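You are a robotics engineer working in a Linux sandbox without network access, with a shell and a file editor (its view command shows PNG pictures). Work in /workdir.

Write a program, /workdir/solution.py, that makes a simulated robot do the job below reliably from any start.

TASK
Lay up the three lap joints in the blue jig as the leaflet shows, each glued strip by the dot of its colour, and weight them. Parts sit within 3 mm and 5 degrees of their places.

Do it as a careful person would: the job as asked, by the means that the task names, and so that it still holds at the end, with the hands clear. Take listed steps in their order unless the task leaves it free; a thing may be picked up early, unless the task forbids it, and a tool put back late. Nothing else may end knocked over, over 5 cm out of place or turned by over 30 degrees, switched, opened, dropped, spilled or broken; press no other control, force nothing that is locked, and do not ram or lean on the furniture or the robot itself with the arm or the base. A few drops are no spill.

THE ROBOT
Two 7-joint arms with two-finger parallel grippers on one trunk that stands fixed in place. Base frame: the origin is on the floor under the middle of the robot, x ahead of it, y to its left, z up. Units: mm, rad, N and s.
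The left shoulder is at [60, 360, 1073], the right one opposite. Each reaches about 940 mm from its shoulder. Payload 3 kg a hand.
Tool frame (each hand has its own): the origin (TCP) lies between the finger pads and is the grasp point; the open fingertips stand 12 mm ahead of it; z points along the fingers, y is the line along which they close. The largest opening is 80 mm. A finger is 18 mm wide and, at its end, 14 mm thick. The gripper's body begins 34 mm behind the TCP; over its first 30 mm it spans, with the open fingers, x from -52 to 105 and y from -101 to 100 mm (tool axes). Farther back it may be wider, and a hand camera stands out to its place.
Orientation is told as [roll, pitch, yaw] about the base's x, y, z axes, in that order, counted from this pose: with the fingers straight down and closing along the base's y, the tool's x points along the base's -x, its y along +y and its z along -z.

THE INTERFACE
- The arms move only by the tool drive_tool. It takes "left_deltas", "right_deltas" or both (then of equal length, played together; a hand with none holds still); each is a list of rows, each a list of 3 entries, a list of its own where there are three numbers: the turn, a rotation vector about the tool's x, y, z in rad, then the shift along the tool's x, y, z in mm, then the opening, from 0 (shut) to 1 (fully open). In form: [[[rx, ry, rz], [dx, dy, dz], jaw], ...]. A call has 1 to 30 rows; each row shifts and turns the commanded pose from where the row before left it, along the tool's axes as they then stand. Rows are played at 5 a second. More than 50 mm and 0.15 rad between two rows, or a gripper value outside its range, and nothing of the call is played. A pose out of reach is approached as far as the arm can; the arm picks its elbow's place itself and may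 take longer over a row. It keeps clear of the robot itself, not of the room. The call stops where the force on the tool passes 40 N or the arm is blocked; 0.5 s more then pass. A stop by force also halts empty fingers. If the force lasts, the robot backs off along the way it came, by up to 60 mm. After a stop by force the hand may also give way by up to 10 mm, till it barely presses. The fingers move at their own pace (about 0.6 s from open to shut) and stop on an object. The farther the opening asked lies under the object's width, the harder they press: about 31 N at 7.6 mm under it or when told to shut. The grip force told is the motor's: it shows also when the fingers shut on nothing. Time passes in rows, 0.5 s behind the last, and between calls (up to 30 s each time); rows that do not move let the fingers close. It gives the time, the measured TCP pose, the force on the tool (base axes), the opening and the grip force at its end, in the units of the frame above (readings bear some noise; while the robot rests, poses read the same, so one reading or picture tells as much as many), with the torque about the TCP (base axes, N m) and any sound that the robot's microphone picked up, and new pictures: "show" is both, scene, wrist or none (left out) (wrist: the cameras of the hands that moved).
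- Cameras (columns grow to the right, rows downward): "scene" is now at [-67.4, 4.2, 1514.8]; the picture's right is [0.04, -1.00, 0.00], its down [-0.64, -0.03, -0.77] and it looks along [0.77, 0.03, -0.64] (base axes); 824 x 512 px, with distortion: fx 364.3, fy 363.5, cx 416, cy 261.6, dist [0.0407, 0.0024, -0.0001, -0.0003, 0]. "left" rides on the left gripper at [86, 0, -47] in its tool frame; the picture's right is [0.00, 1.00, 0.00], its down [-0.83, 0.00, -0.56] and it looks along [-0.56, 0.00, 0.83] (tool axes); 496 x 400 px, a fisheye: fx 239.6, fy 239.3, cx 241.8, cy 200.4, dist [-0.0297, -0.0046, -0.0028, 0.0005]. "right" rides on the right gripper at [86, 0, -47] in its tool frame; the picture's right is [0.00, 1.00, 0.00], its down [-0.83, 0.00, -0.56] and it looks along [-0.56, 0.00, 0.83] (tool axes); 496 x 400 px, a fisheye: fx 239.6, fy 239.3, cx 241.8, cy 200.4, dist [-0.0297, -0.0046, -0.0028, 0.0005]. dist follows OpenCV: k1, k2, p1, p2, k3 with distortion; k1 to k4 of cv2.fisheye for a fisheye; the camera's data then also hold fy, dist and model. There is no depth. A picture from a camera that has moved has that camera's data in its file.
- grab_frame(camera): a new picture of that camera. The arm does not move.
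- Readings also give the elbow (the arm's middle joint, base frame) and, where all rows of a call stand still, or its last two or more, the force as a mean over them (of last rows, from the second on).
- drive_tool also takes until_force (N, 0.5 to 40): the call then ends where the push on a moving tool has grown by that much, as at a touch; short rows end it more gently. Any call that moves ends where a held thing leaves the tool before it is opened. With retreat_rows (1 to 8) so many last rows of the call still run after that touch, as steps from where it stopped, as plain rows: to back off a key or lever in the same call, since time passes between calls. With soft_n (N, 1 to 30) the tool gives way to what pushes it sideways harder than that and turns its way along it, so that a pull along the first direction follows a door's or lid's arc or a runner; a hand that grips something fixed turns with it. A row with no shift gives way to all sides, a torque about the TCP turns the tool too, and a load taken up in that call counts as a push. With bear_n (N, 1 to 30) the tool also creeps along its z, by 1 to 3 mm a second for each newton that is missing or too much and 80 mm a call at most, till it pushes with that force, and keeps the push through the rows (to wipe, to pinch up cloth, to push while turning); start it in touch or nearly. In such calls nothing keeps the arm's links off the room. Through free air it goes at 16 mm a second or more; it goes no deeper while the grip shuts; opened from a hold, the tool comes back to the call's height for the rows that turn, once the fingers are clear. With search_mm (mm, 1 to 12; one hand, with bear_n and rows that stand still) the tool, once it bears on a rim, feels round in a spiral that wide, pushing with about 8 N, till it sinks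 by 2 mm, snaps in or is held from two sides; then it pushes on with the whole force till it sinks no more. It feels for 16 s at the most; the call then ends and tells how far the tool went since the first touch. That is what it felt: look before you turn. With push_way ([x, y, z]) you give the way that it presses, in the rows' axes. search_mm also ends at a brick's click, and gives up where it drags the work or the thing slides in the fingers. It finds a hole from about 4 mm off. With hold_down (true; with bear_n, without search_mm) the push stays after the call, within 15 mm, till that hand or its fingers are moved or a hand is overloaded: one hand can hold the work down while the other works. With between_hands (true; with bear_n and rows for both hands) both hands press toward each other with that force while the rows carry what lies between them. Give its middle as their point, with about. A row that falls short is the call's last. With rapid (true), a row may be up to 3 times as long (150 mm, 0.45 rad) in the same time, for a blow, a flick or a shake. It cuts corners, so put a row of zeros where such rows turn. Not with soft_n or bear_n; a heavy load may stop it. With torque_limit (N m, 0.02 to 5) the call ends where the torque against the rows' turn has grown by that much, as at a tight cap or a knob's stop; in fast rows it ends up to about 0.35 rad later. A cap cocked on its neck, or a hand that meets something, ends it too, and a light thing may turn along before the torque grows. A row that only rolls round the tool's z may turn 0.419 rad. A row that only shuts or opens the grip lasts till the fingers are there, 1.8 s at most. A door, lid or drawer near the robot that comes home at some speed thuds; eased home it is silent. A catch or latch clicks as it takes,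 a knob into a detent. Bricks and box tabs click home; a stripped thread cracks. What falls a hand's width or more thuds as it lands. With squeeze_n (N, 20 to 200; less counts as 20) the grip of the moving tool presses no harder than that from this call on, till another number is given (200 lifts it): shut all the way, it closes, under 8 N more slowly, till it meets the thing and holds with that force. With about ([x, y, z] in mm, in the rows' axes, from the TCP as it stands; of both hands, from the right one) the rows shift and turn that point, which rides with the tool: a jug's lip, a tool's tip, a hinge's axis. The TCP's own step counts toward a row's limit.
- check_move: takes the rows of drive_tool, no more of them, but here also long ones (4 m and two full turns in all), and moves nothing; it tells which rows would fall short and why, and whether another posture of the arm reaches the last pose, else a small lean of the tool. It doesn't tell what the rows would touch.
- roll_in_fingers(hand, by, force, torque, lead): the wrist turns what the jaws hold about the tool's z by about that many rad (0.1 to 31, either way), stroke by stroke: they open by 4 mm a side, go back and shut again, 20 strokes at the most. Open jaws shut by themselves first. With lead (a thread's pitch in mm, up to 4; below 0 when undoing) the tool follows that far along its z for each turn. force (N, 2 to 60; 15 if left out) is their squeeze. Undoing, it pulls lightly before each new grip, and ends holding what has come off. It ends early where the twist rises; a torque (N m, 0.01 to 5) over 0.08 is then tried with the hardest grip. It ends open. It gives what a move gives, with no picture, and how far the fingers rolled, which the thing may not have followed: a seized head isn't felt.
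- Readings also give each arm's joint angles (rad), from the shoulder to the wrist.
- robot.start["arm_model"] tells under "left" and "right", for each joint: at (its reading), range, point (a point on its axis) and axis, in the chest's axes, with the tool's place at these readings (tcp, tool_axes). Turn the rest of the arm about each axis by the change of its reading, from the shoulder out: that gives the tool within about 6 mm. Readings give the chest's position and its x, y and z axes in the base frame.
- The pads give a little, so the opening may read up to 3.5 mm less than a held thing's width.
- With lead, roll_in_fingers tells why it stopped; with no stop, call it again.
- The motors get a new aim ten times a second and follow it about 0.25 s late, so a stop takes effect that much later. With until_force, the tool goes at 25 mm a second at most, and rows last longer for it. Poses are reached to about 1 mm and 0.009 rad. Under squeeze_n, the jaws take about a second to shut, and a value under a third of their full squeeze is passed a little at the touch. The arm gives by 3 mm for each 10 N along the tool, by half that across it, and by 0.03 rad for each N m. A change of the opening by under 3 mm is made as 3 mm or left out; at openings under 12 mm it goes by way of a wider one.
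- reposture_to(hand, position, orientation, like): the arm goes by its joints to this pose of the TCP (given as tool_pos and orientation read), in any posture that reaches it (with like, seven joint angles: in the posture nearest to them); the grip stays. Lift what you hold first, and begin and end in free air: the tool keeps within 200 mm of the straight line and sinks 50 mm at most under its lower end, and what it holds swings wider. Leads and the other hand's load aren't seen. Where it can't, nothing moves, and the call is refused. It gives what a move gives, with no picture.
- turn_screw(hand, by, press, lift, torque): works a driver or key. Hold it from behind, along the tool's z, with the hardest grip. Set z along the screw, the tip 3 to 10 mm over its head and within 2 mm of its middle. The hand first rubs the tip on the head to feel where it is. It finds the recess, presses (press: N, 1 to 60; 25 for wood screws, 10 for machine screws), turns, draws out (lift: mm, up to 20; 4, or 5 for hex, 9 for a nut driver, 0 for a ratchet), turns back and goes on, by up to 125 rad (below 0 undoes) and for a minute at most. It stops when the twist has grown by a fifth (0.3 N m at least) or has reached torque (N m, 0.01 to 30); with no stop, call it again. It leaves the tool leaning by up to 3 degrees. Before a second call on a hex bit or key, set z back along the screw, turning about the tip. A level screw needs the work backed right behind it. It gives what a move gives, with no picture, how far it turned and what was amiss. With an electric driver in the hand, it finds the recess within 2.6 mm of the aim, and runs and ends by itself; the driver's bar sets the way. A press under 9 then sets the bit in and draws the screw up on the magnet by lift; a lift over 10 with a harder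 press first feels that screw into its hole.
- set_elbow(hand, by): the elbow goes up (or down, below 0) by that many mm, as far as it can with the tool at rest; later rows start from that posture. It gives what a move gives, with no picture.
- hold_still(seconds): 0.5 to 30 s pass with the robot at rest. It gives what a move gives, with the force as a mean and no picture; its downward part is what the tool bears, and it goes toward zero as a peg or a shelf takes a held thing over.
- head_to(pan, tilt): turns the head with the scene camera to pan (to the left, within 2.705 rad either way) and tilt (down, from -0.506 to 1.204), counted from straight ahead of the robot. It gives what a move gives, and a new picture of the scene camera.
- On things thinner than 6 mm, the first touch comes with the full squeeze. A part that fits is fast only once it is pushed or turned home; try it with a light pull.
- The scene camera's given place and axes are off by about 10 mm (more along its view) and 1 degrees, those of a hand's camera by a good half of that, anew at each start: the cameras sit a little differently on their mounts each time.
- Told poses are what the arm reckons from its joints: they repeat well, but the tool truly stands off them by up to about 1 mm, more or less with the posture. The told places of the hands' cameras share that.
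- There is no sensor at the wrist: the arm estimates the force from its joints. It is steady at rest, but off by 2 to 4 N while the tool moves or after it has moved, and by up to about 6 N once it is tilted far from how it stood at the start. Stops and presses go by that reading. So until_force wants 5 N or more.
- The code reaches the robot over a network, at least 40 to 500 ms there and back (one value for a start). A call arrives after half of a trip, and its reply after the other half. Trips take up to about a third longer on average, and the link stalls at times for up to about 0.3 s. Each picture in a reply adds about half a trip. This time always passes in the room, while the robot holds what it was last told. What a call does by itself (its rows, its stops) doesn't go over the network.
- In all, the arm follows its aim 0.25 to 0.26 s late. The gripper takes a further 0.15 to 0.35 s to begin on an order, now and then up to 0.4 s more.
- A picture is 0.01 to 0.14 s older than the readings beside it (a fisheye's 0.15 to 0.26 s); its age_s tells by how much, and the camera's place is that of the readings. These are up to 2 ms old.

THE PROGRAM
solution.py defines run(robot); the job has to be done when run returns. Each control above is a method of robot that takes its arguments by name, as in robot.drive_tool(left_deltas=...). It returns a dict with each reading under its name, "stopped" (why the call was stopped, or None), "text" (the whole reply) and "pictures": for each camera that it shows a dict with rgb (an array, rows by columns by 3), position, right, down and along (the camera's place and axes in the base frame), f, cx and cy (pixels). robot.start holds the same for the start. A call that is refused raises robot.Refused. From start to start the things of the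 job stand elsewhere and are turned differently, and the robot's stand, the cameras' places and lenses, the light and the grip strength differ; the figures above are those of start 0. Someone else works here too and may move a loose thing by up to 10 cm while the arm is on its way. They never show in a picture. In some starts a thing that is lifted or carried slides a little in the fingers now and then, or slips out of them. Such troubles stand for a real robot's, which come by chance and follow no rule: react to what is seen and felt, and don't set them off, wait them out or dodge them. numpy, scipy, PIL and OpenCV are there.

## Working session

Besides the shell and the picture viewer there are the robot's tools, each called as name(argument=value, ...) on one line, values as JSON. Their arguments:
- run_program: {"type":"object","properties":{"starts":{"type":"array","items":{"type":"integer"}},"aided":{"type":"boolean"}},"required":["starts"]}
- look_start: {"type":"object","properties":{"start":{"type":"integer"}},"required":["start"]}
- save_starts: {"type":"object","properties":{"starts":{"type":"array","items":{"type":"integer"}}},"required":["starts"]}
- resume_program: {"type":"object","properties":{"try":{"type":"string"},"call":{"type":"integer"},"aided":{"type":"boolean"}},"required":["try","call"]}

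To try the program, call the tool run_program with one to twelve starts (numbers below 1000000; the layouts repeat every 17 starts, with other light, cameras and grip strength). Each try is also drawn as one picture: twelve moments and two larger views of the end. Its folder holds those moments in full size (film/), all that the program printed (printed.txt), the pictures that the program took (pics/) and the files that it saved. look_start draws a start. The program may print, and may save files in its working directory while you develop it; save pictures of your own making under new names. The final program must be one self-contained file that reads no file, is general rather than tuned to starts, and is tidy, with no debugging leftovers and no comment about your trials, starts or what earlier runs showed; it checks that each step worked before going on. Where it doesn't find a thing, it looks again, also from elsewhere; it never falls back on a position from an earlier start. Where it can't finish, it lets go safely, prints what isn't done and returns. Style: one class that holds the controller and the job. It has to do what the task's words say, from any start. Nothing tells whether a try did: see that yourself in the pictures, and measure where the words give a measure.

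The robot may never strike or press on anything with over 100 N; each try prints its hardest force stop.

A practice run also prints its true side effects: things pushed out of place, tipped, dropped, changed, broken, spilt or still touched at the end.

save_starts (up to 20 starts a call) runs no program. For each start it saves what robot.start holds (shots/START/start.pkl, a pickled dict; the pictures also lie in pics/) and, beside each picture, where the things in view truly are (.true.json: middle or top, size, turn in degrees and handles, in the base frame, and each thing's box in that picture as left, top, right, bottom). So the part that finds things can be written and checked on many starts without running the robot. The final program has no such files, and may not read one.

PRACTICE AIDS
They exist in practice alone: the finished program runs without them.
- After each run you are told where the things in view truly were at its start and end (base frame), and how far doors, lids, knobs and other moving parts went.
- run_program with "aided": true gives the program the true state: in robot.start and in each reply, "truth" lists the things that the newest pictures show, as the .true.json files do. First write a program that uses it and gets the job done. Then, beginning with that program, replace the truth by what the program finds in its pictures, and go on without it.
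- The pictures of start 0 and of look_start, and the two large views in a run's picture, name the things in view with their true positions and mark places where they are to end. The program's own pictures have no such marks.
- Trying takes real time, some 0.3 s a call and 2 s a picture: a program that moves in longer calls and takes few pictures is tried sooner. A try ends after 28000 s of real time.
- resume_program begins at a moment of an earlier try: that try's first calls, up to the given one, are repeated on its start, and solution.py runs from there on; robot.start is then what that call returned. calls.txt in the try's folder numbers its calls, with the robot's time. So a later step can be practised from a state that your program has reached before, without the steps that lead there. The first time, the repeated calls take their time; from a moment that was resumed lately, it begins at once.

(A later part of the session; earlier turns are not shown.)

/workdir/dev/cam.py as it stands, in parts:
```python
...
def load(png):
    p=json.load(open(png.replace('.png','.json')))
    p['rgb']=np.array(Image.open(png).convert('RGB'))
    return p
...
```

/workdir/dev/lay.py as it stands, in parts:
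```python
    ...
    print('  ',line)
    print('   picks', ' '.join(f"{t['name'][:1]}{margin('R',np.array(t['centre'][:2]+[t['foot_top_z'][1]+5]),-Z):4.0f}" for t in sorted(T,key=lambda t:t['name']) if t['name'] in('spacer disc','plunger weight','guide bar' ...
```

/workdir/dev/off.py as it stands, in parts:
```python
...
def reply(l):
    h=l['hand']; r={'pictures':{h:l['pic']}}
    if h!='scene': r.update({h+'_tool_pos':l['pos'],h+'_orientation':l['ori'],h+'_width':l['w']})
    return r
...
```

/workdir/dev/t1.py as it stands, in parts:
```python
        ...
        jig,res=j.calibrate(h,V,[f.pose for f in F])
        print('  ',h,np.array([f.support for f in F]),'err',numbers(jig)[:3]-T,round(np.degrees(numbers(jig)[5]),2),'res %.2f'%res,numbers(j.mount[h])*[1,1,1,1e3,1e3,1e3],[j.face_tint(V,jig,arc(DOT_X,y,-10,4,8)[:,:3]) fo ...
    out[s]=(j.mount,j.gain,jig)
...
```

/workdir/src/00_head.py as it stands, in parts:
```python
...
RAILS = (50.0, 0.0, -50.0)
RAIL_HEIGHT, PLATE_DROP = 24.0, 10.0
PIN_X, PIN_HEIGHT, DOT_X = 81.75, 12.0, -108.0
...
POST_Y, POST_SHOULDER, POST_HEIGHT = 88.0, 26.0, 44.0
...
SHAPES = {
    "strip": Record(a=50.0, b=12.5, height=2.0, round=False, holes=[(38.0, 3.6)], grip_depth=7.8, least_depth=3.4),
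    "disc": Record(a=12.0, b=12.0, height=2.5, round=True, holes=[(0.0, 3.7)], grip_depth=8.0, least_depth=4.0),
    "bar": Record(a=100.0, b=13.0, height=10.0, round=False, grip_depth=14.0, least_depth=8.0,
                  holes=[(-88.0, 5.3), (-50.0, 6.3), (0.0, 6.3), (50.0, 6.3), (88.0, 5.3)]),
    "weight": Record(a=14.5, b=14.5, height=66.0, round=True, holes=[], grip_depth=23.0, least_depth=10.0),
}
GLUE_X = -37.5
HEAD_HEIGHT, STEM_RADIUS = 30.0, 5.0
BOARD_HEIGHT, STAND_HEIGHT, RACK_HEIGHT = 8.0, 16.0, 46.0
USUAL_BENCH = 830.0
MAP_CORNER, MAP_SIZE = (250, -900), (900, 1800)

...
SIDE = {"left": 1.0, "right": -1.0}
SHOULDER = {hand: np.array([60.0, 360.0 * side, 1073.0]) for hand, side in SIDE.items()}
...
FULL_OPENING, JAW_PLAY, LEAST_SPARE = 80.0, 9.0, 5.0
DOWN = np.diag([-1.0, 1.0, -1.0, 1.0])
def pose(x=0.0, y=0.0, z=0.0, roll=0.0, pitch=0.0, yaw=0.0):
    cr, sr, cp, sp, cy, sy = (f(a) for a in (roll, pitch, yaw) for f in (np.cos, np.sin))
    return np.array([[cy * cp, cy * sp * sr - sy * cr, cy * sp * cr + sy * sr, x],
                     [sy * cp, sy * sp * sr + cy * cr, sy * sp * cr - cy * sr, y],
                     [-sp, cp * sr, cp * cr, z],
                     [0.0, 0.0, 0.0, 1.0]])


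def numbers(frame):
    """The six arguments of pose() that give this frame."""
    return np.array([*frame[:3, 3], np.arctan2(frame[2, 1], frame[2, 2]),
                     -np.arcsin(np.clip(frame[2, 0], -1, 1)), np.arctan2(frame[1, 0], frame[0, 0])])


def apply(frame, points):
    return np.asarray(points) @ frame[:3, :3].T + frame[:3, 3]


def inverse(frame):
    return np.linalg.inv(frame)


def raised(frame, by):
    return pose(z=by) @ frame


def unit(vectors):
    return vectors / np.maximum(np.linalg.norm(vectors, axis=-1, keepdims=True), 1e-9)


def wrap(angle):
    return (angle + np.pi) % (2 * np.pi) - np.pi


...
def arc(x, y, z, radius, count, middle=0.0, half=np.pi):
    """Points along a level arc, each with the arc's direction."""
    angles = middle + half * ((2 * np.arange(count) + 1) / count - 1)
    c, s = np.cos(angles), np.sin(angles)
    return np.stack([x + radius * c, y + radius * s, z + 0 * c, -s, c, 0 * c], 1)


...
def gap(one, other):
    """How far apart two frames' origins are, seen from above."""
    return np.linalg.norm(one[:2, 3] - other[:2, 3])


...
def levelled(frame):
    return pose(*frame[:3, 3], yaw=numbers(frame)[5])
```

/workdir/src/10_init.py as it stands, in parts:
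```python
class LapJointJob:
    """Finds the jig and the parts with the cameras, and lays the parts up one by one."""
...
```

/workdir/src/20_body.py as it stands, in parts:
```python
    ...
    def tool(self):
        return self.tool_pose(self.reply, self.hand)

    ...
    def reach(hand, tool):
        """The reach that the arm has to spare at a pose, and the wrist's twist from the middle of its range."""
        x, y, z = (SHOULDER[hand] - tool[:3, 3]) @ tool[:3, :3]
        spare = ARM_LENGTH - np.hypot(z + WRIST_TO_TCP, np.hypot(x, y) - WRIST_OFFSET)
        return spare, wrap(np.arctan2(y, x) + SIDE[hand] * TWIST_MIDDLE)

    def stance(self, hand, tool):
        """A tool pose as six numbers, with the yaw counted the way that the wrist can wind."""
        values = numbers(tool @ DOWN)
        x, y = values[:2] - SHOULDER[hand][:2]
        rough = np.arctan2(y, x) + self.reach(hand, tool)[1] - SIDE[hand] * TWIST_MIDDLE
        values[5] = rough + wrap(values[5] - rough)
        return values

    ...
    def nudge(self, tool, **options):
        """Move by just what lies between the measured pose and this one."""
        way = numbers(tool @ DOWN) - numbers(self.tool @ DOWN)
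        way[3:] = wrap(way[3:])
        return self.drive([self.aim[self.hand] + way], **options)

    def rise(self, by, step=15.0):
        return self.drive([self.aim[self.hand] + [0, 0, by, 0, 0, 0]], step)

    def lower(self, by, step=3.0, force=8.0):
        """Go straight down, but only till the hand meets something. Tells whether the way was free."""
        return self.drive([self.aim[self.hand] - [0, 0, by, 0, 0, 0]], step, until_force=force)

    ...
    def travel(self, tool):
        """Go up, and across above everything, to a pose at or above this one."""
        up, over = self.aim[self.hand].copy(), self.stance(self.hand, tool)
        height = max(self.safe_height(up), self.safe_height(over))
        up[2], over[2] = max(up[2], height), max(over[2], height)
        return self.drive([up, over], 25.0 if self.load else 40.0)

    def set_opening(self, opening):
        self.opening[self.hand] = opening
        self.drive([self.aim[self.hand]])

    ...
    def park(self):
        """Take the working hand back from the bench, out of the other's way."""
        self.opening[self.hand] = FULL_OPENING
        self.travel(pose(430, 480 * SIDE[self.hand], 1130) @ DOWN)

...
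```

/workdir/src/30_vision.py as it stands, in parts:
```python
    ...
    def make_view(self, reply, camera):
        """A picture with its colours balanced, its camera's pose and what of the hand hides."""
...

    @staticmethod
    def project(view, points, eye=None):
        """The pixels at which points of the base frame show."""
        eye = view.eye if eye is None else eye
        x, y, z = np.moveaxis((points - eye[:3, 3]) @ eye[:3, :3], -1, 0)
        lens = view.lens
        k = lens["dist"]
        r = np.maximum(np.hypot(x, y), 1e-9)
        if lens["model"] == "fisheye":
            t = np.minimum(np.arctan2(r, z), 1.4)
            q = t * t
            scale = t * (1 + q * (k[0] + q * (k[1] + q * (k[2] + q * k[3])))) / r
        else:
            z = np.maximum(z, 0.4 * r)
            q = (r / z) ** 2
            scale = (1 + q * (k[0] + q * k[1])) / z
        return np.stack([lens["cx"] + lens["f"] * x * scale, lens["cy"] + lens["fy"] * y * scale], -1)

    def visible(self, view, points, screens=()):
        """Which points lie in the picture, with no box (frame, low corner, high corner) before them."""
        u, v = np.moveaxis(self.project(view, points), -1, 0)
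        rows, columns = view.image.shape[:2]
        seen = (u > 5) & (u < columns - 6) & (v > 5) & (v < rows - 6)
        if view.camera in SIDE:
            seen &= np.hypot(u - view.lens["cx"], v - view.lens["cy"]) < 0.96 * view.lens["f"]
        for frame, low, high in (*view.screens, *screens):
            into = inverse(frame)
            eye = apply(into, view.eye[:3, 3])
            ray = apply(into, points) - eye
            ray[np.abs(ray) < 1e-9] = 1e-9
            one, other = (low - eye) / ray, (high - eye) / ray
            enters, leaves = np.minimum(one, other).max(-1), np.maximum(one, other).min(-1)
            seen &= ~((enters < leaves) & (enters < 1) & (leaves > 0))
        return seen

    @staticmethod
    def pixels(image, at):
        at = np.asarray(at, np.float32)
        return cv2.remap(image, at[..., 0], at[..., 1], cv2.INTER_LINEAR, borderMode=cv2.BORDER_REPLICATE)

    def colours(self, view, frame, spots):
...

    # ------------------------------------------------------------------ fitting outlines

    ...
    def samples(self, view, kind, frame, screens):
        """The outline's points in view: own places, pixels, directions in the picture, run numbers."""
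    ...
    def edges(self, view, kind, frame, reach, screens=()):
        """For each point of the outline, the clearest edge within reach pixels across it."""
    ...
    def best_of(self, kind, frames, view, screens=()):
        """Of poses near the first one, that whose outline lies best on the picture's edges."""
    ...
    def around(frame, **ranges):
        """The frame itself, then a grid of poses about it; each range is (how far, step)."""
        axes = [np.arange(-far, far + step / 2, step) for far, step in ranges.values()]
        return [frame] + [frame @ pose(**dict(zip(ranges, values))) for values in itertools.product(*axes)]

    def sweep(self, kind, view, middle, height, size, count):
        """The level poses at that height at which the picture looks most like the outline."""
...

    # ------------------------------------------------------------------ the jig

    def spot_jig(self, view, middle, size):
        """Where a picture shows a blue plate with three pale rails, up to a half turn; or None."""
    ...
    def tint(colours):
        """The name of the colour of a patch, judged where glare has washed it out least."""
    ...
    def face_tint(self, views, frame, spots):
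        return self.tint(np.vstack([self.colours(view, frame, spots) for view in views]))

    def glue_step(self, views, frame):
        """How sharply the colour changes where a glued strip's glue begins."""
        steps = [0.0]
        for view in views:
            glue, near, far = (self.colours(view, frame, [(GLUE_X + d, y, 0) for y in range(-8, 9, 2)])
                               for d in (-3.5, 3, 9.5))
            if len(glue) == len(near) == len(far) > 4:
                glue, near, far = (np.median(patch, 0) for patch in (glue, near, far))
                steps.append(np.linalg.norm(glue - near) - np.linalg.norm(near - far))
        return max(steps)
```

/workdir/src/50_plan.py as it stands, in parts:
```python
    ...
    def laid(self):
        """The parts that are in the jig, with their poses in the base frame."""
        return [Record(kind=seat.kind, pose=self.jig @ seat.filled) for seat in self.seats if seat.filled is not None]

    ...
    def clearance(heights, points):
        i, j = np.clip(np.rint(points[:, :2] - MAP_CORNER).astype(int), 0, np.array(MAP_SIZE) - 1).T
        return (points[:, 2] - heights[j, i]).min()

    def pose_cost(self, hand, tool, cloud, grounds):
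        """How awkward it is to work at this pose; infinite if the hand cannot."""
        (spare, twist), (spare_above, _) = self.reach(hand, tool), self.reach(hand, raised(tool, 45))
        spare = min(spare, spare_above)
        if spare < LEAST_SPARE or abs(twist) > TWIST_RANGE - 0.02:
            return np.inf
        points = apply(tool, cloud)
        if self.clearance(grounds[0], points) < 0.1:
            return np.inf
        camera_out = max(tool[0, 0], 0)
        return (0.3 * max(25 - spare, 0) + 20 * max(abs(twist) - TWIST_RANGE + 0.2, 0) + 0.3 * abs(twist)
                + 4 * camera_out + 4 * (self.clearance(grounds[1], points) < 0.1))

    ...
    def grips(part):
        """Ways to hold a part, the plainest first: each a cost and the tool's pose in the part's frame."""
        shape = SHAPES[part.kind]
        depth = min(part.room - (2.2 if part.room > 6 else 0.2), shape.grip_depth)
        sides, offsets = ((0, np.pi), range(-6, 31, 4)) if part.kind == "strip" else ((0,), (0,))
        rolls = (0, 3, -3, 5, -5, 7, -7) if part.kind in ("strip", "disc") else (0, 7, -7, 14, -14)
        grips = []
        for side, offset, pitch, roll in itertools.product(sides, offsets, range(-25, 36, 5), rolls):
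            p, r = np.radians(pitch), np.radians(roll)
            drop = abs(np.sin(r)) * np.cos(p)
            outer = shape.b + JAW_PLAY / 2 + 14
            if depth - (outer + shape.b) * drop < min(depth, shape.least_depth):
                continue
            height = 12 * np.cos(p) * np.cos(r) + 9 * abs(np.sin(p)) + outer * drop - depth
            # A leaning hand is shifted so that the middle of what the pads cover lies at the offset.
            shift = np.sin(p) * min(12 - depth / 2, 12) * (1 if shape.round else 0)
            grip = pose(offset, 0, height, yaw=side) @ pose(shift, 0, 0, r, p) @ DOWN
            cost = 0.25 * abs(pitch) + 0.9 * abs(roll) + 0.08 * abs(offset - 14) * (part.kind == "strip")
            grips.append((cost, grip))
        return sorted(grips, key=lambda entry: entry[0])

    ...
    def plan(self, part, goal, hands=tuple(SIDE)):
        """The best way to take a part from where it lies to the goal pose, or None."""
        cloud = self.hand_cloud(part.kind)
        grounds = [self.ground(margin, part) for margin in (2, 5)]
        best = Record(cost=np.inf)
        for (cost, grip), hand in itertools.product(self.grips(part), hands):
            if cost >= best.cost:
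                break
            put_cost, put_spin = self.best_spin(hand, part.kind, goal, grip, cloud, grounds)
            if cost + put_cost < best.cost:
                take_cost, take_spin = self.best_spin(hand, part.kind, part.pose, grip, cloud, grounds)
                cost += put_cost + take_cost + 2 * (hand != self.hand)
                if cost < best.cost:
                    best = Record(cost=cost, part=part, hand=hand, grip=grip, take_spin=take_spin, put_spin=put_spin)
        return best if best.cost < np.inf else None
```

```bash
cd /workdir && python - <<'E'
s=open('src/50_plan.py').read()
s=s.replace("+ 4 * camera_out + 4 * (self.clearance(grounds[1], points) < 0.1))","+ 4 * camera_out + sum(2 * (self.clearance(wider, points) < 0.1) for wider in grounds[1:]))")
s=s.replace("for margin in (2, 5)]","for margin in MARGINS]")
s=s.replace("cost = 0.25 * abs(pitch) + 0.9 * abs(roll)","cost = 0.25 * abs(pitch) + 0.3 * max(-10 - pitch, 0) + 0.9 * abs(roll)")
open('src/50_plan.py','w').write(s)
s=open('src/00_head.py').read()
s=s.replace("MAP_CORNER, MAP_SIZE = (250, -900), (900, 1800)","MAP_CORNER, MAP_SIZE, MARGINS = (250, -900), (900, 1800), (2.0, 3.3, 5.0)")
s=s.replace("GLUE_X = -37.5\n",'GLUE_X = -37.5\nSTRIP_COLOURS = ("green", "orange", "silver")\n')
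open('src/00_head.py','w').write(s)

s=open('src/30_vision.py').read()
a=s.index("    # ------------------------------------------------------------------ the jig"); b=s.index("    @staticmethod\n    def tint(")
jig=s[a:b]; tints=s[b:]
s=s[:a]
k=s.index("    # ------------------------------------------------------------------ fitting outlines")
tints_a=tints[:tints.index("    def glue_step(")]; glue=tints[tints.index("    def glue_step("):]
open('src/30_vision.py','w').write(s[:k]+tints_a+s[k:])
open('src/35_jig.py','w').write(jig+'''    def glimpse_jig(self):
        """The jig's rough pose, from the head's camera."""
        for pan, down in ((0, 0.7), (0.5, 0.7), (-0.5, 0.7), (0, 0.5), (0, 0.95), (0.25, 0.6), (-0.25, 0.6)):
            self.reply = self.robot.head_to(pan=pan, tilt=down)
            jig = self.spot_jig(self.make_view(self.reply, "scene"), (700, 0), 1400)
            if jig is not None:
                return jig
        raise RuntimeError("the jig was not found")

    def look_at(self, spot, yaw, pitch, back, height):
        """A picture of a spot on the bench, with the TCP that far back from it and above the bench."""
        shoulder = SHOULDER[self.hand][:2]
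        out = np.array(spot[:2]) - back * np.array([np.cos(yaw), np.sin(yaw)]) - shoulder
        place = shoulder + unit(out) * min(np.linalg.norm(out), 740)
        self.travel(pose(*place, self.bench + height, 0, pitch, yaw) @ DOWN)
        return self.look()

    def measure_jig(self, guess):
        """Look at the jig from four sides, to find both it and the working hand's camera. Gives the pictures."""
        for lift in (0, 15, 30):
            views, jigs, side = [], [], SIDE[self.hand]
            heading = np.arctan2(*(guess[:2, 3] - SHOULDER[self.hand][:2])[::-1])
            for turn, pitch, back, height in ((0, 0, 20, 170), (-1.6, 0.3, 0, 135), (0, -0.4, 90, 130), (1.3, 0, 20, 145)):
                view = self.look_at(guess[:3, 3], heading + side * turn, pitch, back, height + lift)
                spotted = self.spot_jig(view, guess[:2, 3], 640)
                fit = self.match_jig(view, guess if spotted is None else spotted)
                if fit.support > 0.8:
                    guess = pose(*fit.pose[:2, 3], guess[2, 3], yaw=numbers(fit.pose)[5])
                    views.append(view)
                    jigs.append(fit.pose)
            if len(views) >= 3 and all(gap(jig, guess) < 25 and jig[:3, 0] @ guess[:3, 0] > 0.99 for jig in jigs):
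                jig, residue = self.calibrate(self.hand, views, jigs)
                if residue < 0.7:
                    self.jig, self.bench = jig, jig[2, 3] - RAIL_HEIGHT
                    return views
            if not views:
                self.park()
                guess = self.glimpse_jig()
        raise RuntimeError("the jig could not be measured")

    def list_seats(self, views):
        """The places of the parts in the jig's frame, in the leaflet's order, the farthest rail first."""
        rails = sorted(RAILS, key=lambda y: -apply(self.jig, (0, y, 0))[0])
        dots = {y: self.face_tint(views, self.jig, arc(DOT_X, y, -PLATE_DROP, 4, 8)[:, :3]) for y in rails}
        if set(dots.values()) != set(STRIP_COLOURS):
            return []

        def seat(name, kind, place, clear_at, colour=None, glued=False):
            """clear_at is the height above the rails at which the part is free of its pins or hole."""
            entry = clear_at + SHAPES[kind].height - place[2, 3]
            return Record(name=name, kind=kind, place=place, entry=entry, colour=colour, glued=glued, filled=None)

        x = PIN_X - SHAPES["strip"].holes[0][0]
        return ([seat(f"glued {dots[y]} strip", "strip", pose(-x, y, 2, yaw=np.pi), PIN_HEIGHT, dots[y], True) for y in rails]
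                + [seat(f"disc of the {dots[y]} joint", "disc", pose(PIN_X, y, 2.5), PIN_HEIGHT) for y in rails]
                + [seat(f"plain {dots[y]} strip", "strip", pose(x, y, 4.5), PIN_HEIGHT, dots[y]) for y in rails]
                + [seat("guide bar", "bar", pose(0, 0, 36, yaw=np.pi / 2), POST_HEIGHT)]
                + [seat(f"weight on the {dots[y]} joint", "weight", pose(0, y, 70.5), 36) for y in rails])

''')
open('src/40_find.py','w').write('''    # ------------------------------------------------------------------ loose parts

'''+glue+'''    @staticmethod
    def box(kind, frame):
        """A part as a screen that hides what lies behind it."""
        shape = SHAPES[kind]
        return frame, np.array([-shape.a - 1, -shape.b - 1, -min(shape.height, HEAD_HEIGHT) - 1]), np.array([shape.a + 1, shape.b + 1, 0.5])

    def identify(self, kind, guess, views):
        """The part that the pictures show at about this pose, or None."""
        fit = self.fit(kind, guess, views, np.array([4, 4, 1.5, 0.005, 0.005, 0.08]), reaches=(4, 2.5, 2))
        shape = SHAPES[kind]
        if fit.support < 0.75 or (kind == "strip" and (len(fit.shares) < 5 or fit.shares[4] < 0.6)):
            return None
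        spots = arc(0, 0, 0, 8, 12)[:, :3] if shape.round else [(x, y, 0) for x in range(-30, 31, 6) for y in (-9, 9)]
        colour = self.face_tint(views, fit.pose, spots)
        if colour not in {"strip": STRIP_COLOURS, "disc": ("red",), "bar": ("silver",), "weight": ("orange",)}[kind]:
            return None
        return Record(kind=kind, pose=levelled(fit.pose), support=fit.support, colour=colour if kind == "strip" else None,
                      glued=kind == "strip" and self.glue_step(views, fit.pose) > 25)

    def detect(self, views, middle):
        """The loose parts that the pictures show near a spot of the bench."""
        found = []
        for kind, shape in SHAPES.items():
            # Each level is the height of a part's top and the free room under that top for the fingers.
            if kind == "weight":
                levels = [(RACK_HEIGHT + HEAD_HEIGHT, HEAD_HEIGHT)]
            else:
                levels = [(STAND_HEIGHT + shape.height, STAND_HEIGHT + shape.height - BOARD_HEIGHT),
                          (BOARD_HEIGHT + shape.height, shape.height), (shape.height, shape.height)]
            for (top, room), view in itertools.product(levels, views):
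                for guess in self.sweep(kind, view, middle, self.bench + top, 480, 9):
                    part = self.identify(kind, guess, views)
                    if part and abs(part.pose[2, 3] - guess[2, 3]) < 4:
                        part.room = room
                        found.append(part)
        parts = []
        for part in sorted(found, key=lambda part: -part.support):
            if all(other.kind != part.kind or gap(other.pose, part.pose) > 20 for other in parts + self.laid()):
                parts.append(part)
        return parts

    def scan(self, spot, turn=0.0):
        """Look at a part of the bench from above and aslant, and note what lies there now."""
        distance = {hand: np.linalg.norm(spot[:2] - SHOULDER[hand][:2]) for hand in SIDE}
        if distance[self.hand] > 790:
            self.use(min(SIDE, key=distance.get))
        self.opening[self.hand] = FULL_OPENING
        views = [self.look_at(spot, turn, 0.1, 20, 170), self.look_at(spot, turn + 0.3, -0.3, 90, 150)]
        found, kept = self.detect(views, spot), []
        for old in self.loose:
            same = [part for part in found if part.kind == old.kind and gap(part.pose, old.pose) < 12]
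            for part in same:
                # Glare can wash out both a strip's colour and its glue, but never adds them.
                part.glued = part.glued or old.glued
                part.colour = old.colour if part.colour == "silver" else part.colour
            if not same and np.abs(old.pose[:2, 3] - spot[:2]).max() > 170:
                kept.append(old)
        self.loose = kept + found

    def parts_for(self, seat):
        return [part for part in self.loose if (part.kind, part.colour, part.glued) == (seat.kind, seat.colour, seat.glued)]

    def lacking(self):
        """The empty seats for which too few parts are known."""
        empty = [seat for seat in self.seats if seat.filled is None]
        return [seat for seat in empty if len(self.parts_for(seat)) < sum(
            (other.kind, other.colour, other.glued) == (seat.kind, seat.colour, seat.glued) for other in empty)]

    def search(self, spots):
        """Scan these spots, then the whole bench and from other sides, till no part is lacking."""
        x, y = self.jig[:2, 3]
        rounds = [(np.array(spot), turn) for turn in (0.0, -0.7) for spot in spots]
        rounds += [(np.array([x + dx, y + dy]), turn) for dx, turn, row in (
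            (0, 0.4, (290, -290, 0)), (-30, -0.3, (450, 150, -150, -450)), (-130, 0.0, (-300, 0, 300))) for dy in row]
        for spot, turn in rounds:
            if not self.lacking():
                break
            self.scan(spot, turn)

''')
E
cat > src/60_job.py <<'E'
    # ------------------------------------------------------------------ taking a part

    def refind(self, part, view):
        """Correct a loose part's pose from a closer picture. Tells whether it is still where it was."""
        near = self.around(part.pose, x=(3, 1), y=(3, 1))
        fit = self.fit(part.kind, self.best_of(part.kind, near, view), [view], np.array([3, 3, 0.7, 0.004, 0.004, 0.05]))
        if fit.support < 0.65 or gap(fit.pose, part.pose) > 6:
            return False
        part.pose = levelled(fit.pose)
        return True

    def holding(self):
        return abs(self.reply[self.hand + "_width"] + 1 - 2 * SHAPES[self.load.kind].b) < 3.5

    def take(self, plan):
        """Pick a part up as planned. Tells whether it is now in the hand."""
        part = plan.part
        self.use(plan.hand)
        self.opening[self.hand] = 2 * SHAPES[part.kind].b + JAW_PLAY

        def grasp():
            return part.pose @ pose(yaw=plan.take_spin) @ plan.grip

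        if not (self.travel(raised(grasp(), 45)) and self.refind(part, self.look())
                and self.drive([self.stance(self.hand, raised(grasp(), 22))], 10, until_force=10)
                and self.refind(part, self.look())):
            return False
        self.nudge(raised(grasp(), 11), step=6, until_force=8)
        if not self.nudge(grasp(), step=2, until_force=8):
            if self.tool[2, 3] - grasp()[2, 3] > 3:
                return False
            self.rise(0.7)
        self.set_opening(0.0)
        self.load = Record(kind=part.kind, held=inverse(plan.grip), part=part, source=self.tool)
        if not self.holding():
            self.let_go()
            return False
        self.loose = [other for other in self.loose if other is not part]
        self.rise(40, step=6)
        return True

    def let_go(self):
        """Open the fingers just enough, and draw them up."""
        self.set_opening(2 * SHAPES[self.load.kind].b + JAW_PLAY)
        self.load = None
        self.rise(40, step=8)

    # ------------------------------------------------------------------ placing a part

    def see_load(self, view):
        """Measure how the part lies in the fingers. Tells whether it was seen there."""
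        kind = "whole weight" if self.load.kind == "weight" else self.load.kind
        expected = view.tool @ self.load.held
        fit = self.fit(kind, expected, [view], np.array([2, 0.7, 0.7, 0.015, 0.025, 0.015]))
        if fit.support < 0.6:
            return False
        self.load.held = inverse(view.tool) @ fit.pose
        return True

    def screens(self, view, but=None):
        """What may hide the jig in a picture: the posts, the parts that are laid and the one in the hand."""
        screens = [(self.jig @ pose(0, y), np.array([-8, -8, -PLATE_DROP]), np.array([8, 8, POST_SHOULDER]))
                   for y in (POST_Y, -POST_Y)]
        screens += [self.box(part.kind, part.pose) for part in self.laid() if part.kind != but]
        if self.load:
            screens.append(self.box(self.load.kind, view.tool @ self.load.held))
        return screens

    def see_jig(self, view):
        """Correct the jig's pose from a close picture. Tells whether it was seen."""
        fit = self.fit("jig", self.jig, [view], np.array([1.5, 1.5, 0.7, 0.004, 0.004, 0.008]), self.screens(view), (4, 2.5, 2))
        if fit.support < 0.55:
            return False
        self.jig = levelled(fit.pose)
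        return True

    def seat_pose(self, seat, view):
        """Where the part belongs: by the jig, but for a weight by its hole in the bar."""
        goal = self.jig @ seat.place
        if seat.kind == "weight":
            bar = next(part.pose for part in self.laid() if part.kind == "bar")
            screens = self.screens(view, but="bar")[2:]
            fit = self.fit("bar", bar, [view], np.array([1.5, 1.5, 0.5, 0.004, 0.004, 0.01]), screens, (4, 2.5, 2))
            if fit.support > 0.55:
                holes = apply(fit.pose, [(x, 0, 0) for x, _ in SHAPES["bar"].holes])
                goal[:2, 3] = min(holes[:, :2], key=lambda hole: np.linalg.norm(hole - goal[:2, 3]))
        return goal

    @staticmethod
    def misfit(kind, frame, goal):
        """How far a part's holes and ends lie from where they would at the goal, seen from above."""
        shape = SHAPES[kind]
        points = [(0, 0, -shape.height)] if shape.round else [(x, 0, -shape.height) for x in (12 - shape.a, shape.a - 12)]
        return np.linalg.norm((apply(frame, points) - apply(goal, points))[:, :2], axis=1).max()

    def align(self, seat, spin):
        """Bring the part just above its pins, by what the hand's camera shows. Gives its goal pose, or None."""
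        for _ in range(7):
            view = self.look()
            if not (self.holding() and self.see_load(view) and self.see_jig(view)):
                return None
            goal, now = self.seat_pose(seat, view) @ pose(yaw=spin), view.tool @ self.load.held
            above = now[2, 3] - goal[2, 3] - seat.entry
            if above < 5 and self.misfit(seat.kind, now, goal) < (0.7 if seat.kind in ("bar", "weight") else 0.4):
                break
            height = seat.entry + (7 if above > 15 else 3)
            self.nudge(raised(goal, height) @ inverse(self.load.held), step=8, until_force=10)
        return goal

    def put(self, seat, spin):
        """Carry the part to its seat and lower it home. Tells whether it was let go there."""
        self.travel(raised(self.jig @ seat.place @ pose(yaw=spin), seat.entry + 15) @ inverse(self.load.held))
        for _ in range(4):
            goal = self.align(seat, spin)
            if goal is None:
                return False
            self.lower((self.tool @ self.load.held)[2, 3] - goal[2, 3] + 2.5, step=1.5, force=7)
            if (self.tool @ self.load.held)[2, 3] - goal[2, 3] < 2.5:
                self.let_go()
                return True
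            self.rise(goal[2, 3] + seat.entry + 7 - (self.tool @ self.load.held)[2, 3], step=4)
        return False

    def inspect(self, seat, spin):
        """Look whether the part that was let go lies in its seat, and note it if so."""
        view = self.look()
        self.see_jig(view)
        goal = self.jig @ seat.place @ pose(yaw=spin)
        fit = self.fit(seat.kind, goal, [view], np.array([2, 2, 1.5, 0.02, 0.02, 0.03]))
        if fit.support > 0.6 and self.misfit(seat.kind, fit.pose, goal) < 2.5 and abs(fit.pose[2, 3] - goal[2, 3]) < 2.5:
            seat.filled = seat.place
        return seat.filled is not None

    # ------------------------------------------------------------------ the job

    def prepare(self):
        """Clear the view, measure the jig with both hands' cameras, read its dots and find the parts."""
        for self.hand in SIDE:
            self.park()
        self.jig = self.glimpse_jig()
        views = []
        for hand in ("right", "left"):
            self.use(hand)
            views += self.measure_jig(self.jig)
            self.scan(self.jig[:2, 3] + (0, 290 * SIDE[hand]))
        self.seats = self.list_seats(views)
        if not self.seats:
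            raise RuntimeError("the colours of the jig's dots could not be read")

    def lay(self, seat):
        """Get a part into this seat, looking again and starting over where a step fails."""
        spots = []
        for _ in range(6):
            self.search(spots)
            plans = [self.plan(part, self.jig @ seat.place) for part in self.parts_for(seat)]
            if not any(plans):
                raise RuntimeError(f"no part for the {seat.name} is in sight and in reach")
            plan = min(filter(None, plans), key=lambda plan: plan.cost)
            spots = [plan.part.pose[:2, 3]]
            if not self.take(plan):
                self.scan(spots[0])
            elif not self.put(seat, plan.put_spin):
                raise RuntimeError(f"the {seat.name} could not be placed")
            elif self.inspect(seat, plan.put_spin):
                return
            else:
                raise RuntimeError(f"the {seat.name} does not lie right")
        raise RuntimeError(f"the {seat.name} could not be laid")

    def run(self):
        try:
            self.prepare()
            for seat in self.seats:
                self.lay(seat)
            print("The three lap joints are laid up and weighted.")
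        except (RuntimeError, self.robot.Refused) as trouble:
            print(f"Stopped: {trouble}.")
            print("Not done:", ", ".join(seat.name for seat in self.seats if seat.filled is None) or "everything")
        if not self.load:
            self.park()
E
cat > src/90_run.py <<'E'


def run(robot):
    LapJointJob(robot).run()
E
cat > dev/debug.py <<'E'


# ---- practice-only logging
import time as _time, pickle as _pickle, traceback as _tb
np.set_printoptions(precision=2, suppress=True, linewidth=200)
def _n(f):
    v = numbers(f); return '[%.2f %.2f %.2f | %.1f %.1f %.1f]' % (*v[:3], *np.degrees(v[3:]))
class Debug(LapJointJob):
    count = 0; calls = 0; quiet = False; last_view = None; marks = []
    def drive(self, stances, step=40.0, **o):
        ok = super().drive(stances, step, **o)
        h = self.hand; r = self.reply; m = numbers(self.tool @ DOWN) - self.aim[h]; m[3:] = wrap(m[3:]) * 1000
        if not o.get('show'):
            print(f"   t{r['time_s']:.1f} {h[0]} {_n(self.tool @ DOWN)} miss {m.round(1)} F {r[h + '_ft_force']} w {r[h + '_width']} sp {self.reach(h, self.tool)[0]:.0f}",
                  '' if ok else 'NOT THERE ' + str(r['stopped'])[:110] + (' REACH' if 'out of reach' in r['text'] else ''),
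                  ' '.join(l for l in r['text'].split('\n') if 'sound' in l.lower() or 'heard' in l.lower()))
        return ok
    def flush(self):
        v = self.last_view
        if v is None: return
        im = cv2.resize(np.clip(v.image, 0, 255).astype(np.uint8), None, fx=2, fy=2, interpolation=cv2.INTER_CUBIC)
        for kind, fr, scr in self.marks:
            f = self.edges(v, kind, fr, 2, scr); _, at, _, _ = self.samples(v, kind, fr, scr)
            for p, g in zip(at, f.good & (np.abs(f.offset) < 1.3)):
                cv2.circle(im, (int((p[0] + .5) * 2), int((p[1] + .5) * 2)), 1, (0, 255, 0) if g else (255, 0, 255), -1)
        cv2.putText(im, str(self.count), (8, 30), 0, 1, (255, 255, 0), 2)
        cv2.imwrite(f'v{self.count:03d}.jpg', im[..., ::-1])
        d = dict(vars(v)); d['image'] = None
        _pickle.dump(dict(view=d, gain=self.gain, marks=self.marks, state=self.state), open(f'v{self.count:03d}.pkl', 'wb'))
        self.last_view = None
    def look(self):
        self.flush(); v = super().look(); self.count += 1; self.last_view = v; self.marks = []
        self.state = _pickle.dumps({k: x for k, x in vars(self).items() if k in ('aim', 'opening', 'hand', 'gain', 'mount', 'bench', 'jig', 'seats', 'loose', 'load')})
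        if self.reply.get('truth') and self.load:
            T = [t for t in self.reply['truth'] if self.load.kind in t['name'].split()[-1]]
            if T:
                t = min(T, key=lambda t: np.linalg.norm(np.array(t['centre']) - v.tool[:3, 3])); print('      truth', t['name'], t['centre'], t['yaw'], t['tilt'], t['foot_top_z'])
        return v
    def fit(self, kind, frame, views, spread, screens=(), reaches=(6, 4, 2.5, 2)):
        f = super().fit(kind, frame, views, spread, screens, reaches)
        if not self.quiet:
            self.marks.append((kind, f.pose, screens))
            print(f"    v{self.count} fit {kind} {_n(f.pose)} d {_n(inverse(frame) @ f.pose)} sup {f.support:.2f}", np.array(list(f.shares.values())).round(1) if kind != 'jig' else len(f.shares))
        return f
    def detect(self, views, middle):
        self.quiet = True; t = _time.process_time(); P = super().detect(views, middle); self.quiet = False
        print('  detect', middle, '%.1fs' % (_time.process_time() - t))
        for p in P: print('     ', p.kind, p.colour, p.glued, _n(p.pose), 'sup %.2f' % p.support, p.room); self.marks.append((p.kind, p.pose, ()))
        return P
    def match_jig(self, view, guess, screens=()):
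        self.quiet = True; f = super().match_jig(view, guess, screens); self.quiet = False
        self.marks.append(('jig', f.pose, screens)); print(f'    v{self.count} match', _n(f.pose), '%.2f' % f.support); return f
    def calibrate(self, *a):
        r = super().calibrate(*a); print('  calibrated', _n(r[0]), 'res %.2f' % r[1], _n(self.mount[self.hand])); return r
    def lay(self, seat):
        print('== LAY', seat.name); return super().lay(seat)
    def take(self, plan):
        print('  TAKE', plan.hand, 'cost %.1f' % plan.cost, 'grip', _n(plan.grip @ DOWN), 'spins', round(np.degrees(plan.take_spin)), round(np.degrees(plan.put_spin)), 'part', _n(plan.part.pose))
        r = super().take(plan); print('  taken' if r else '  TAKE FAILED'); return r
    def misfit(self, kind, frame, goal):
        m = super().misfit(kind, frame, goal); print('      misfit %.2f' % m, _n(inverse(goal) @ frame)); return m


def run(robot):
    job = Debug(robot)
    try:
        job.run()
    except Exception:
        print(_tb.format_exc())
    job.flush()
E
cat > dev/build.sh <<'E'
#!/bin/bash
cd /workdir
if [ "$1" = final ]; then cat src/*.py > solution.py; else cat src/[0-8]*.py dev/debug.py $2 > solution.py; fi
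python -m pyflakes solution.py 2>/dev/null; python -c "import ast;ast.parse(open('solution.py').read())"; wc -l solution.py
E
chmod +x dev/build.sh; dev/build.sh
```

```text
1046 solution.py
```

run_program(starts=[7], aided=true)

```text
start 7: the program ran to its end; ended at 448 s after 204 calls; force stops 0; side effects: lj pad1 is still touched; picture: runs/008_start7/film.png
truly, at the start (base frame, mm): bonding jig middle [710.0, 0.0, 864.0], turned -90.0 degrees; glued aluminium strip middle [767.0, 233.0, 847.0], turned -98.0 degrees; spacer disc middle [691.0, -235.0, 847.0], turned -95.0 degrees; plain aluminium strip middle [783.0, 351.0, 847.0], turned -98.0 degrees; plunger weight middle [757.0, -241.0, 873.0], turned -95.0 degrees; glued copper strip middle [668.0, 367.0, 847.0], turned -98.0 degrees; spacer disc middle [686.0, -290.0, 847.0], turned -95.0 degrees; plain copper strip middle [709.0, 241.0, 847.0], turned -98.0 degrees; plunger weight middle [752.0, -295.0, 873.0], turned -95.0 degrees; glued laminate strip middle [725.0, 359.0, 847.0], turned -98.0 degrees; spacer disc middle [682.0, -345.0, 847.0], turned -95.0 degrees; plain laminate strip middle [652.0, 248.0, 847.0], turned -98.0 degrees; plunger weight middle [747.0, -350.0, 873.0], turned -95.0 degrees; guide bar middle [626.0, -285.0, 851.0], turned -95.0 degrees; parts board middle [682.0, -290.0, 853.0], turned -95.0 degrees; parts board middle [711.0, 301.0, 838.0], turned -98.0 degrees
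truly, at the end (base frame, mm): bonding jig middle [710.0, 0.0, 864.0], turned -90.0 degrees; glued aluminium strip middle [660.0, 44.0, 855.0], turned -90.0 degrees; spacer disc middle [710.0, -82.0, 855.0], turned 31.0 degrees; plain aluminium strip middle [783.0, 352.0, 847.0], turned -98.0 degrees; plunger weight middle [757.0, -241.0, 873.0], turned -95.0 degrees; glued copper strip middle [710.0, 44.0, 855.0], turned -90.0 degrees; spacer disc middle [660.0, -85.0, 875.0], turned -11.0 degrees; plain copper strip middle [709.0, 241.0, 847.0], turned -98.0 degrees; plunger weight middle [752.0, -295.0, 873.0], turned -95.0 degrees; glued laminate strip middle [760.0, 44.0, 855.0], turned -90.0 degrees; spacer disc middle [760.0, -81.0, 855.0], turned -47.0 degrees; plain laminate strip middle [652.0, 248.0, 847.0], turned -98.0 degrees; plunger weight middle [747.0, -350.0, 873.0], turned -95.0 degrees; guide bar middle [626.0, -285.0, 851.0], turned -95.0 degrees; parts board middle [682.0, -290.0, 853.0], turned -95.0 degrees; second island drawer middle [732.0, -180.0, 659.0], slid to 0.0 (shut 0.0, open 360.0)
truly, parts that move: second island drawer slides from 0 (shut) to 360 (open) mm: 0 at the start, 0 to 0 on the way, 0 at the end
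0.5 -0.7 -0.4  0.   0.   0. ] F [2.4, -0.9, -1.1] w 22.6 sp 160  
      truth spacer disc [660.0, -85.0, 875.0] -11.0 1 [873.0, 877.0]
    v77 fit disc [659.68 -82.22 875.48 | -0.1 -0.3 90.3] d [0.36 -0.11 0.01 | -0.0 0.1 -0.0] sup 0.96 [1.  0.9]
    v77 fit jig [709.22 -0.47 854.50 | 0.2 0.1 -89.7] d [-0.04 0.18 0.17 | 0.2 0.1 -0.0] sup 0.95 12
   t435.6 r [660.10 -85.10 878.60 | 0.0 -8.5 90.3] miss [-0.4 -0.1  0.4 -1.2  4.6  0.9] F [1.8, -0.3, -0.2] w 22.6 sp 159  
      truth spacer disc [660.0, -85.0, 872.0] -11.0 2 [870.0, 874.0]
    v78 fit disc [659.82 -82.03 872.69 | -0.2 0.5 90.3] d [0.14 -0.14 0.04 | -0.1 0.2 0.0] sup 0.93 [0.9 0.9]
    v78 fit jig [709.24 -0.29 854.50 | 0.1 0.1 -89.7] d [-0.18 0.02 0.00 | 0.1 0.1 0.0] sup 0.97 11
      misfit 0.30 [0.26 -0.17 15.69 | -0.2 0.5 0.0]
   t439.2 r [660.60 -85.10 872.90 | 0.0 -8.5 90.3] miss [0. 0. 0. 0. 0. 0.] F [1.0, -0.4, 0.0] w 22.6 sp 159 NOT THERE stopped in row 8 (right hand): the force on the tool changed by as much as was asked; the commanded pose now l 
   t440.7 r [660.40 -85.20 881.70 | 0.0 -8.5 90.2] miss [-0.2 -0.1 -0.1  0.   0.  -2. ] F [0.4, -0.4, -2.0] w 22.6 sp 159  
      truth spacer disc [660.0, -85.0, 875.0] -11.0 2 [873.0, 877.0]
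    v79 fit disc [659.87 -82.10 875.87 | -0.2 0.4 90.3] d [-0.16 0.15 -0.02 | 0.0 -0.1 -0.0] sup 0.95 [1.  0.9]
    v79 fit jig [709.10 -0.49 854.59 | 0.1 0.1 -89.7] d [0.20 -0.14 0.09 | 0.1 0.1 0.0] sup 0.89 12
   t442.9 r [660.30 -85.80 878.10 | 0.5 -9.0 90.2] miss [ 0.  -0.2  0.1  6.3 -2.1 -0.8] F [1.3, -1.1, -0.8] w 22.6 sp 158  
      truth spacer disc [660.0, -86.0, 872.0] -11.0 1 [870.0, 873.0]
    v80 fit disc [659.24 -82.65 872.24 | 0.4 -0.3 90.3] d [-0.00 -0.03 0.04 | 0.1 -0.2 0.0] sup 0.96 [1.  0.9]
    v80 fit jig [709.06 -0.49 854.56 | 0.1 0.1 -89.7] d [-0.01 -0.04 -0.03 | 0.1 0.1 -0.0] sup 0.97 11
      misfit 0.30 [-0.14 0.25 15.18 | 0.4 -0.3 0.0]
   t446.4 r [660.00 -85.60 872.90 | 0.5 -9.0 90.2] miss [0. 0. 0. 0. 0. 0.] F [2.7, -0.8, 1.6] w 22.6 sp 158 NOT THERE stopped in row 7 (right hand): the force on the tool changed by as much as was asked; the commanded pose now l 
   t447.8 r [660.10 -85.50 881.80 | 0.5 -9.0 90.2] miss [ 0.1  0.1 -0.   0.   0.   0. ] F [1.4, -1.0, -1.4] w 22.6 sp 158  
Stopped: the disc of the silver joint could not be placed.
Not done: disc of the silver joint, plain green strip, plain orange strip, plain silver strip, guide bar, weight on the green joint, weight on the orange joint, weight on the silver joint
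```

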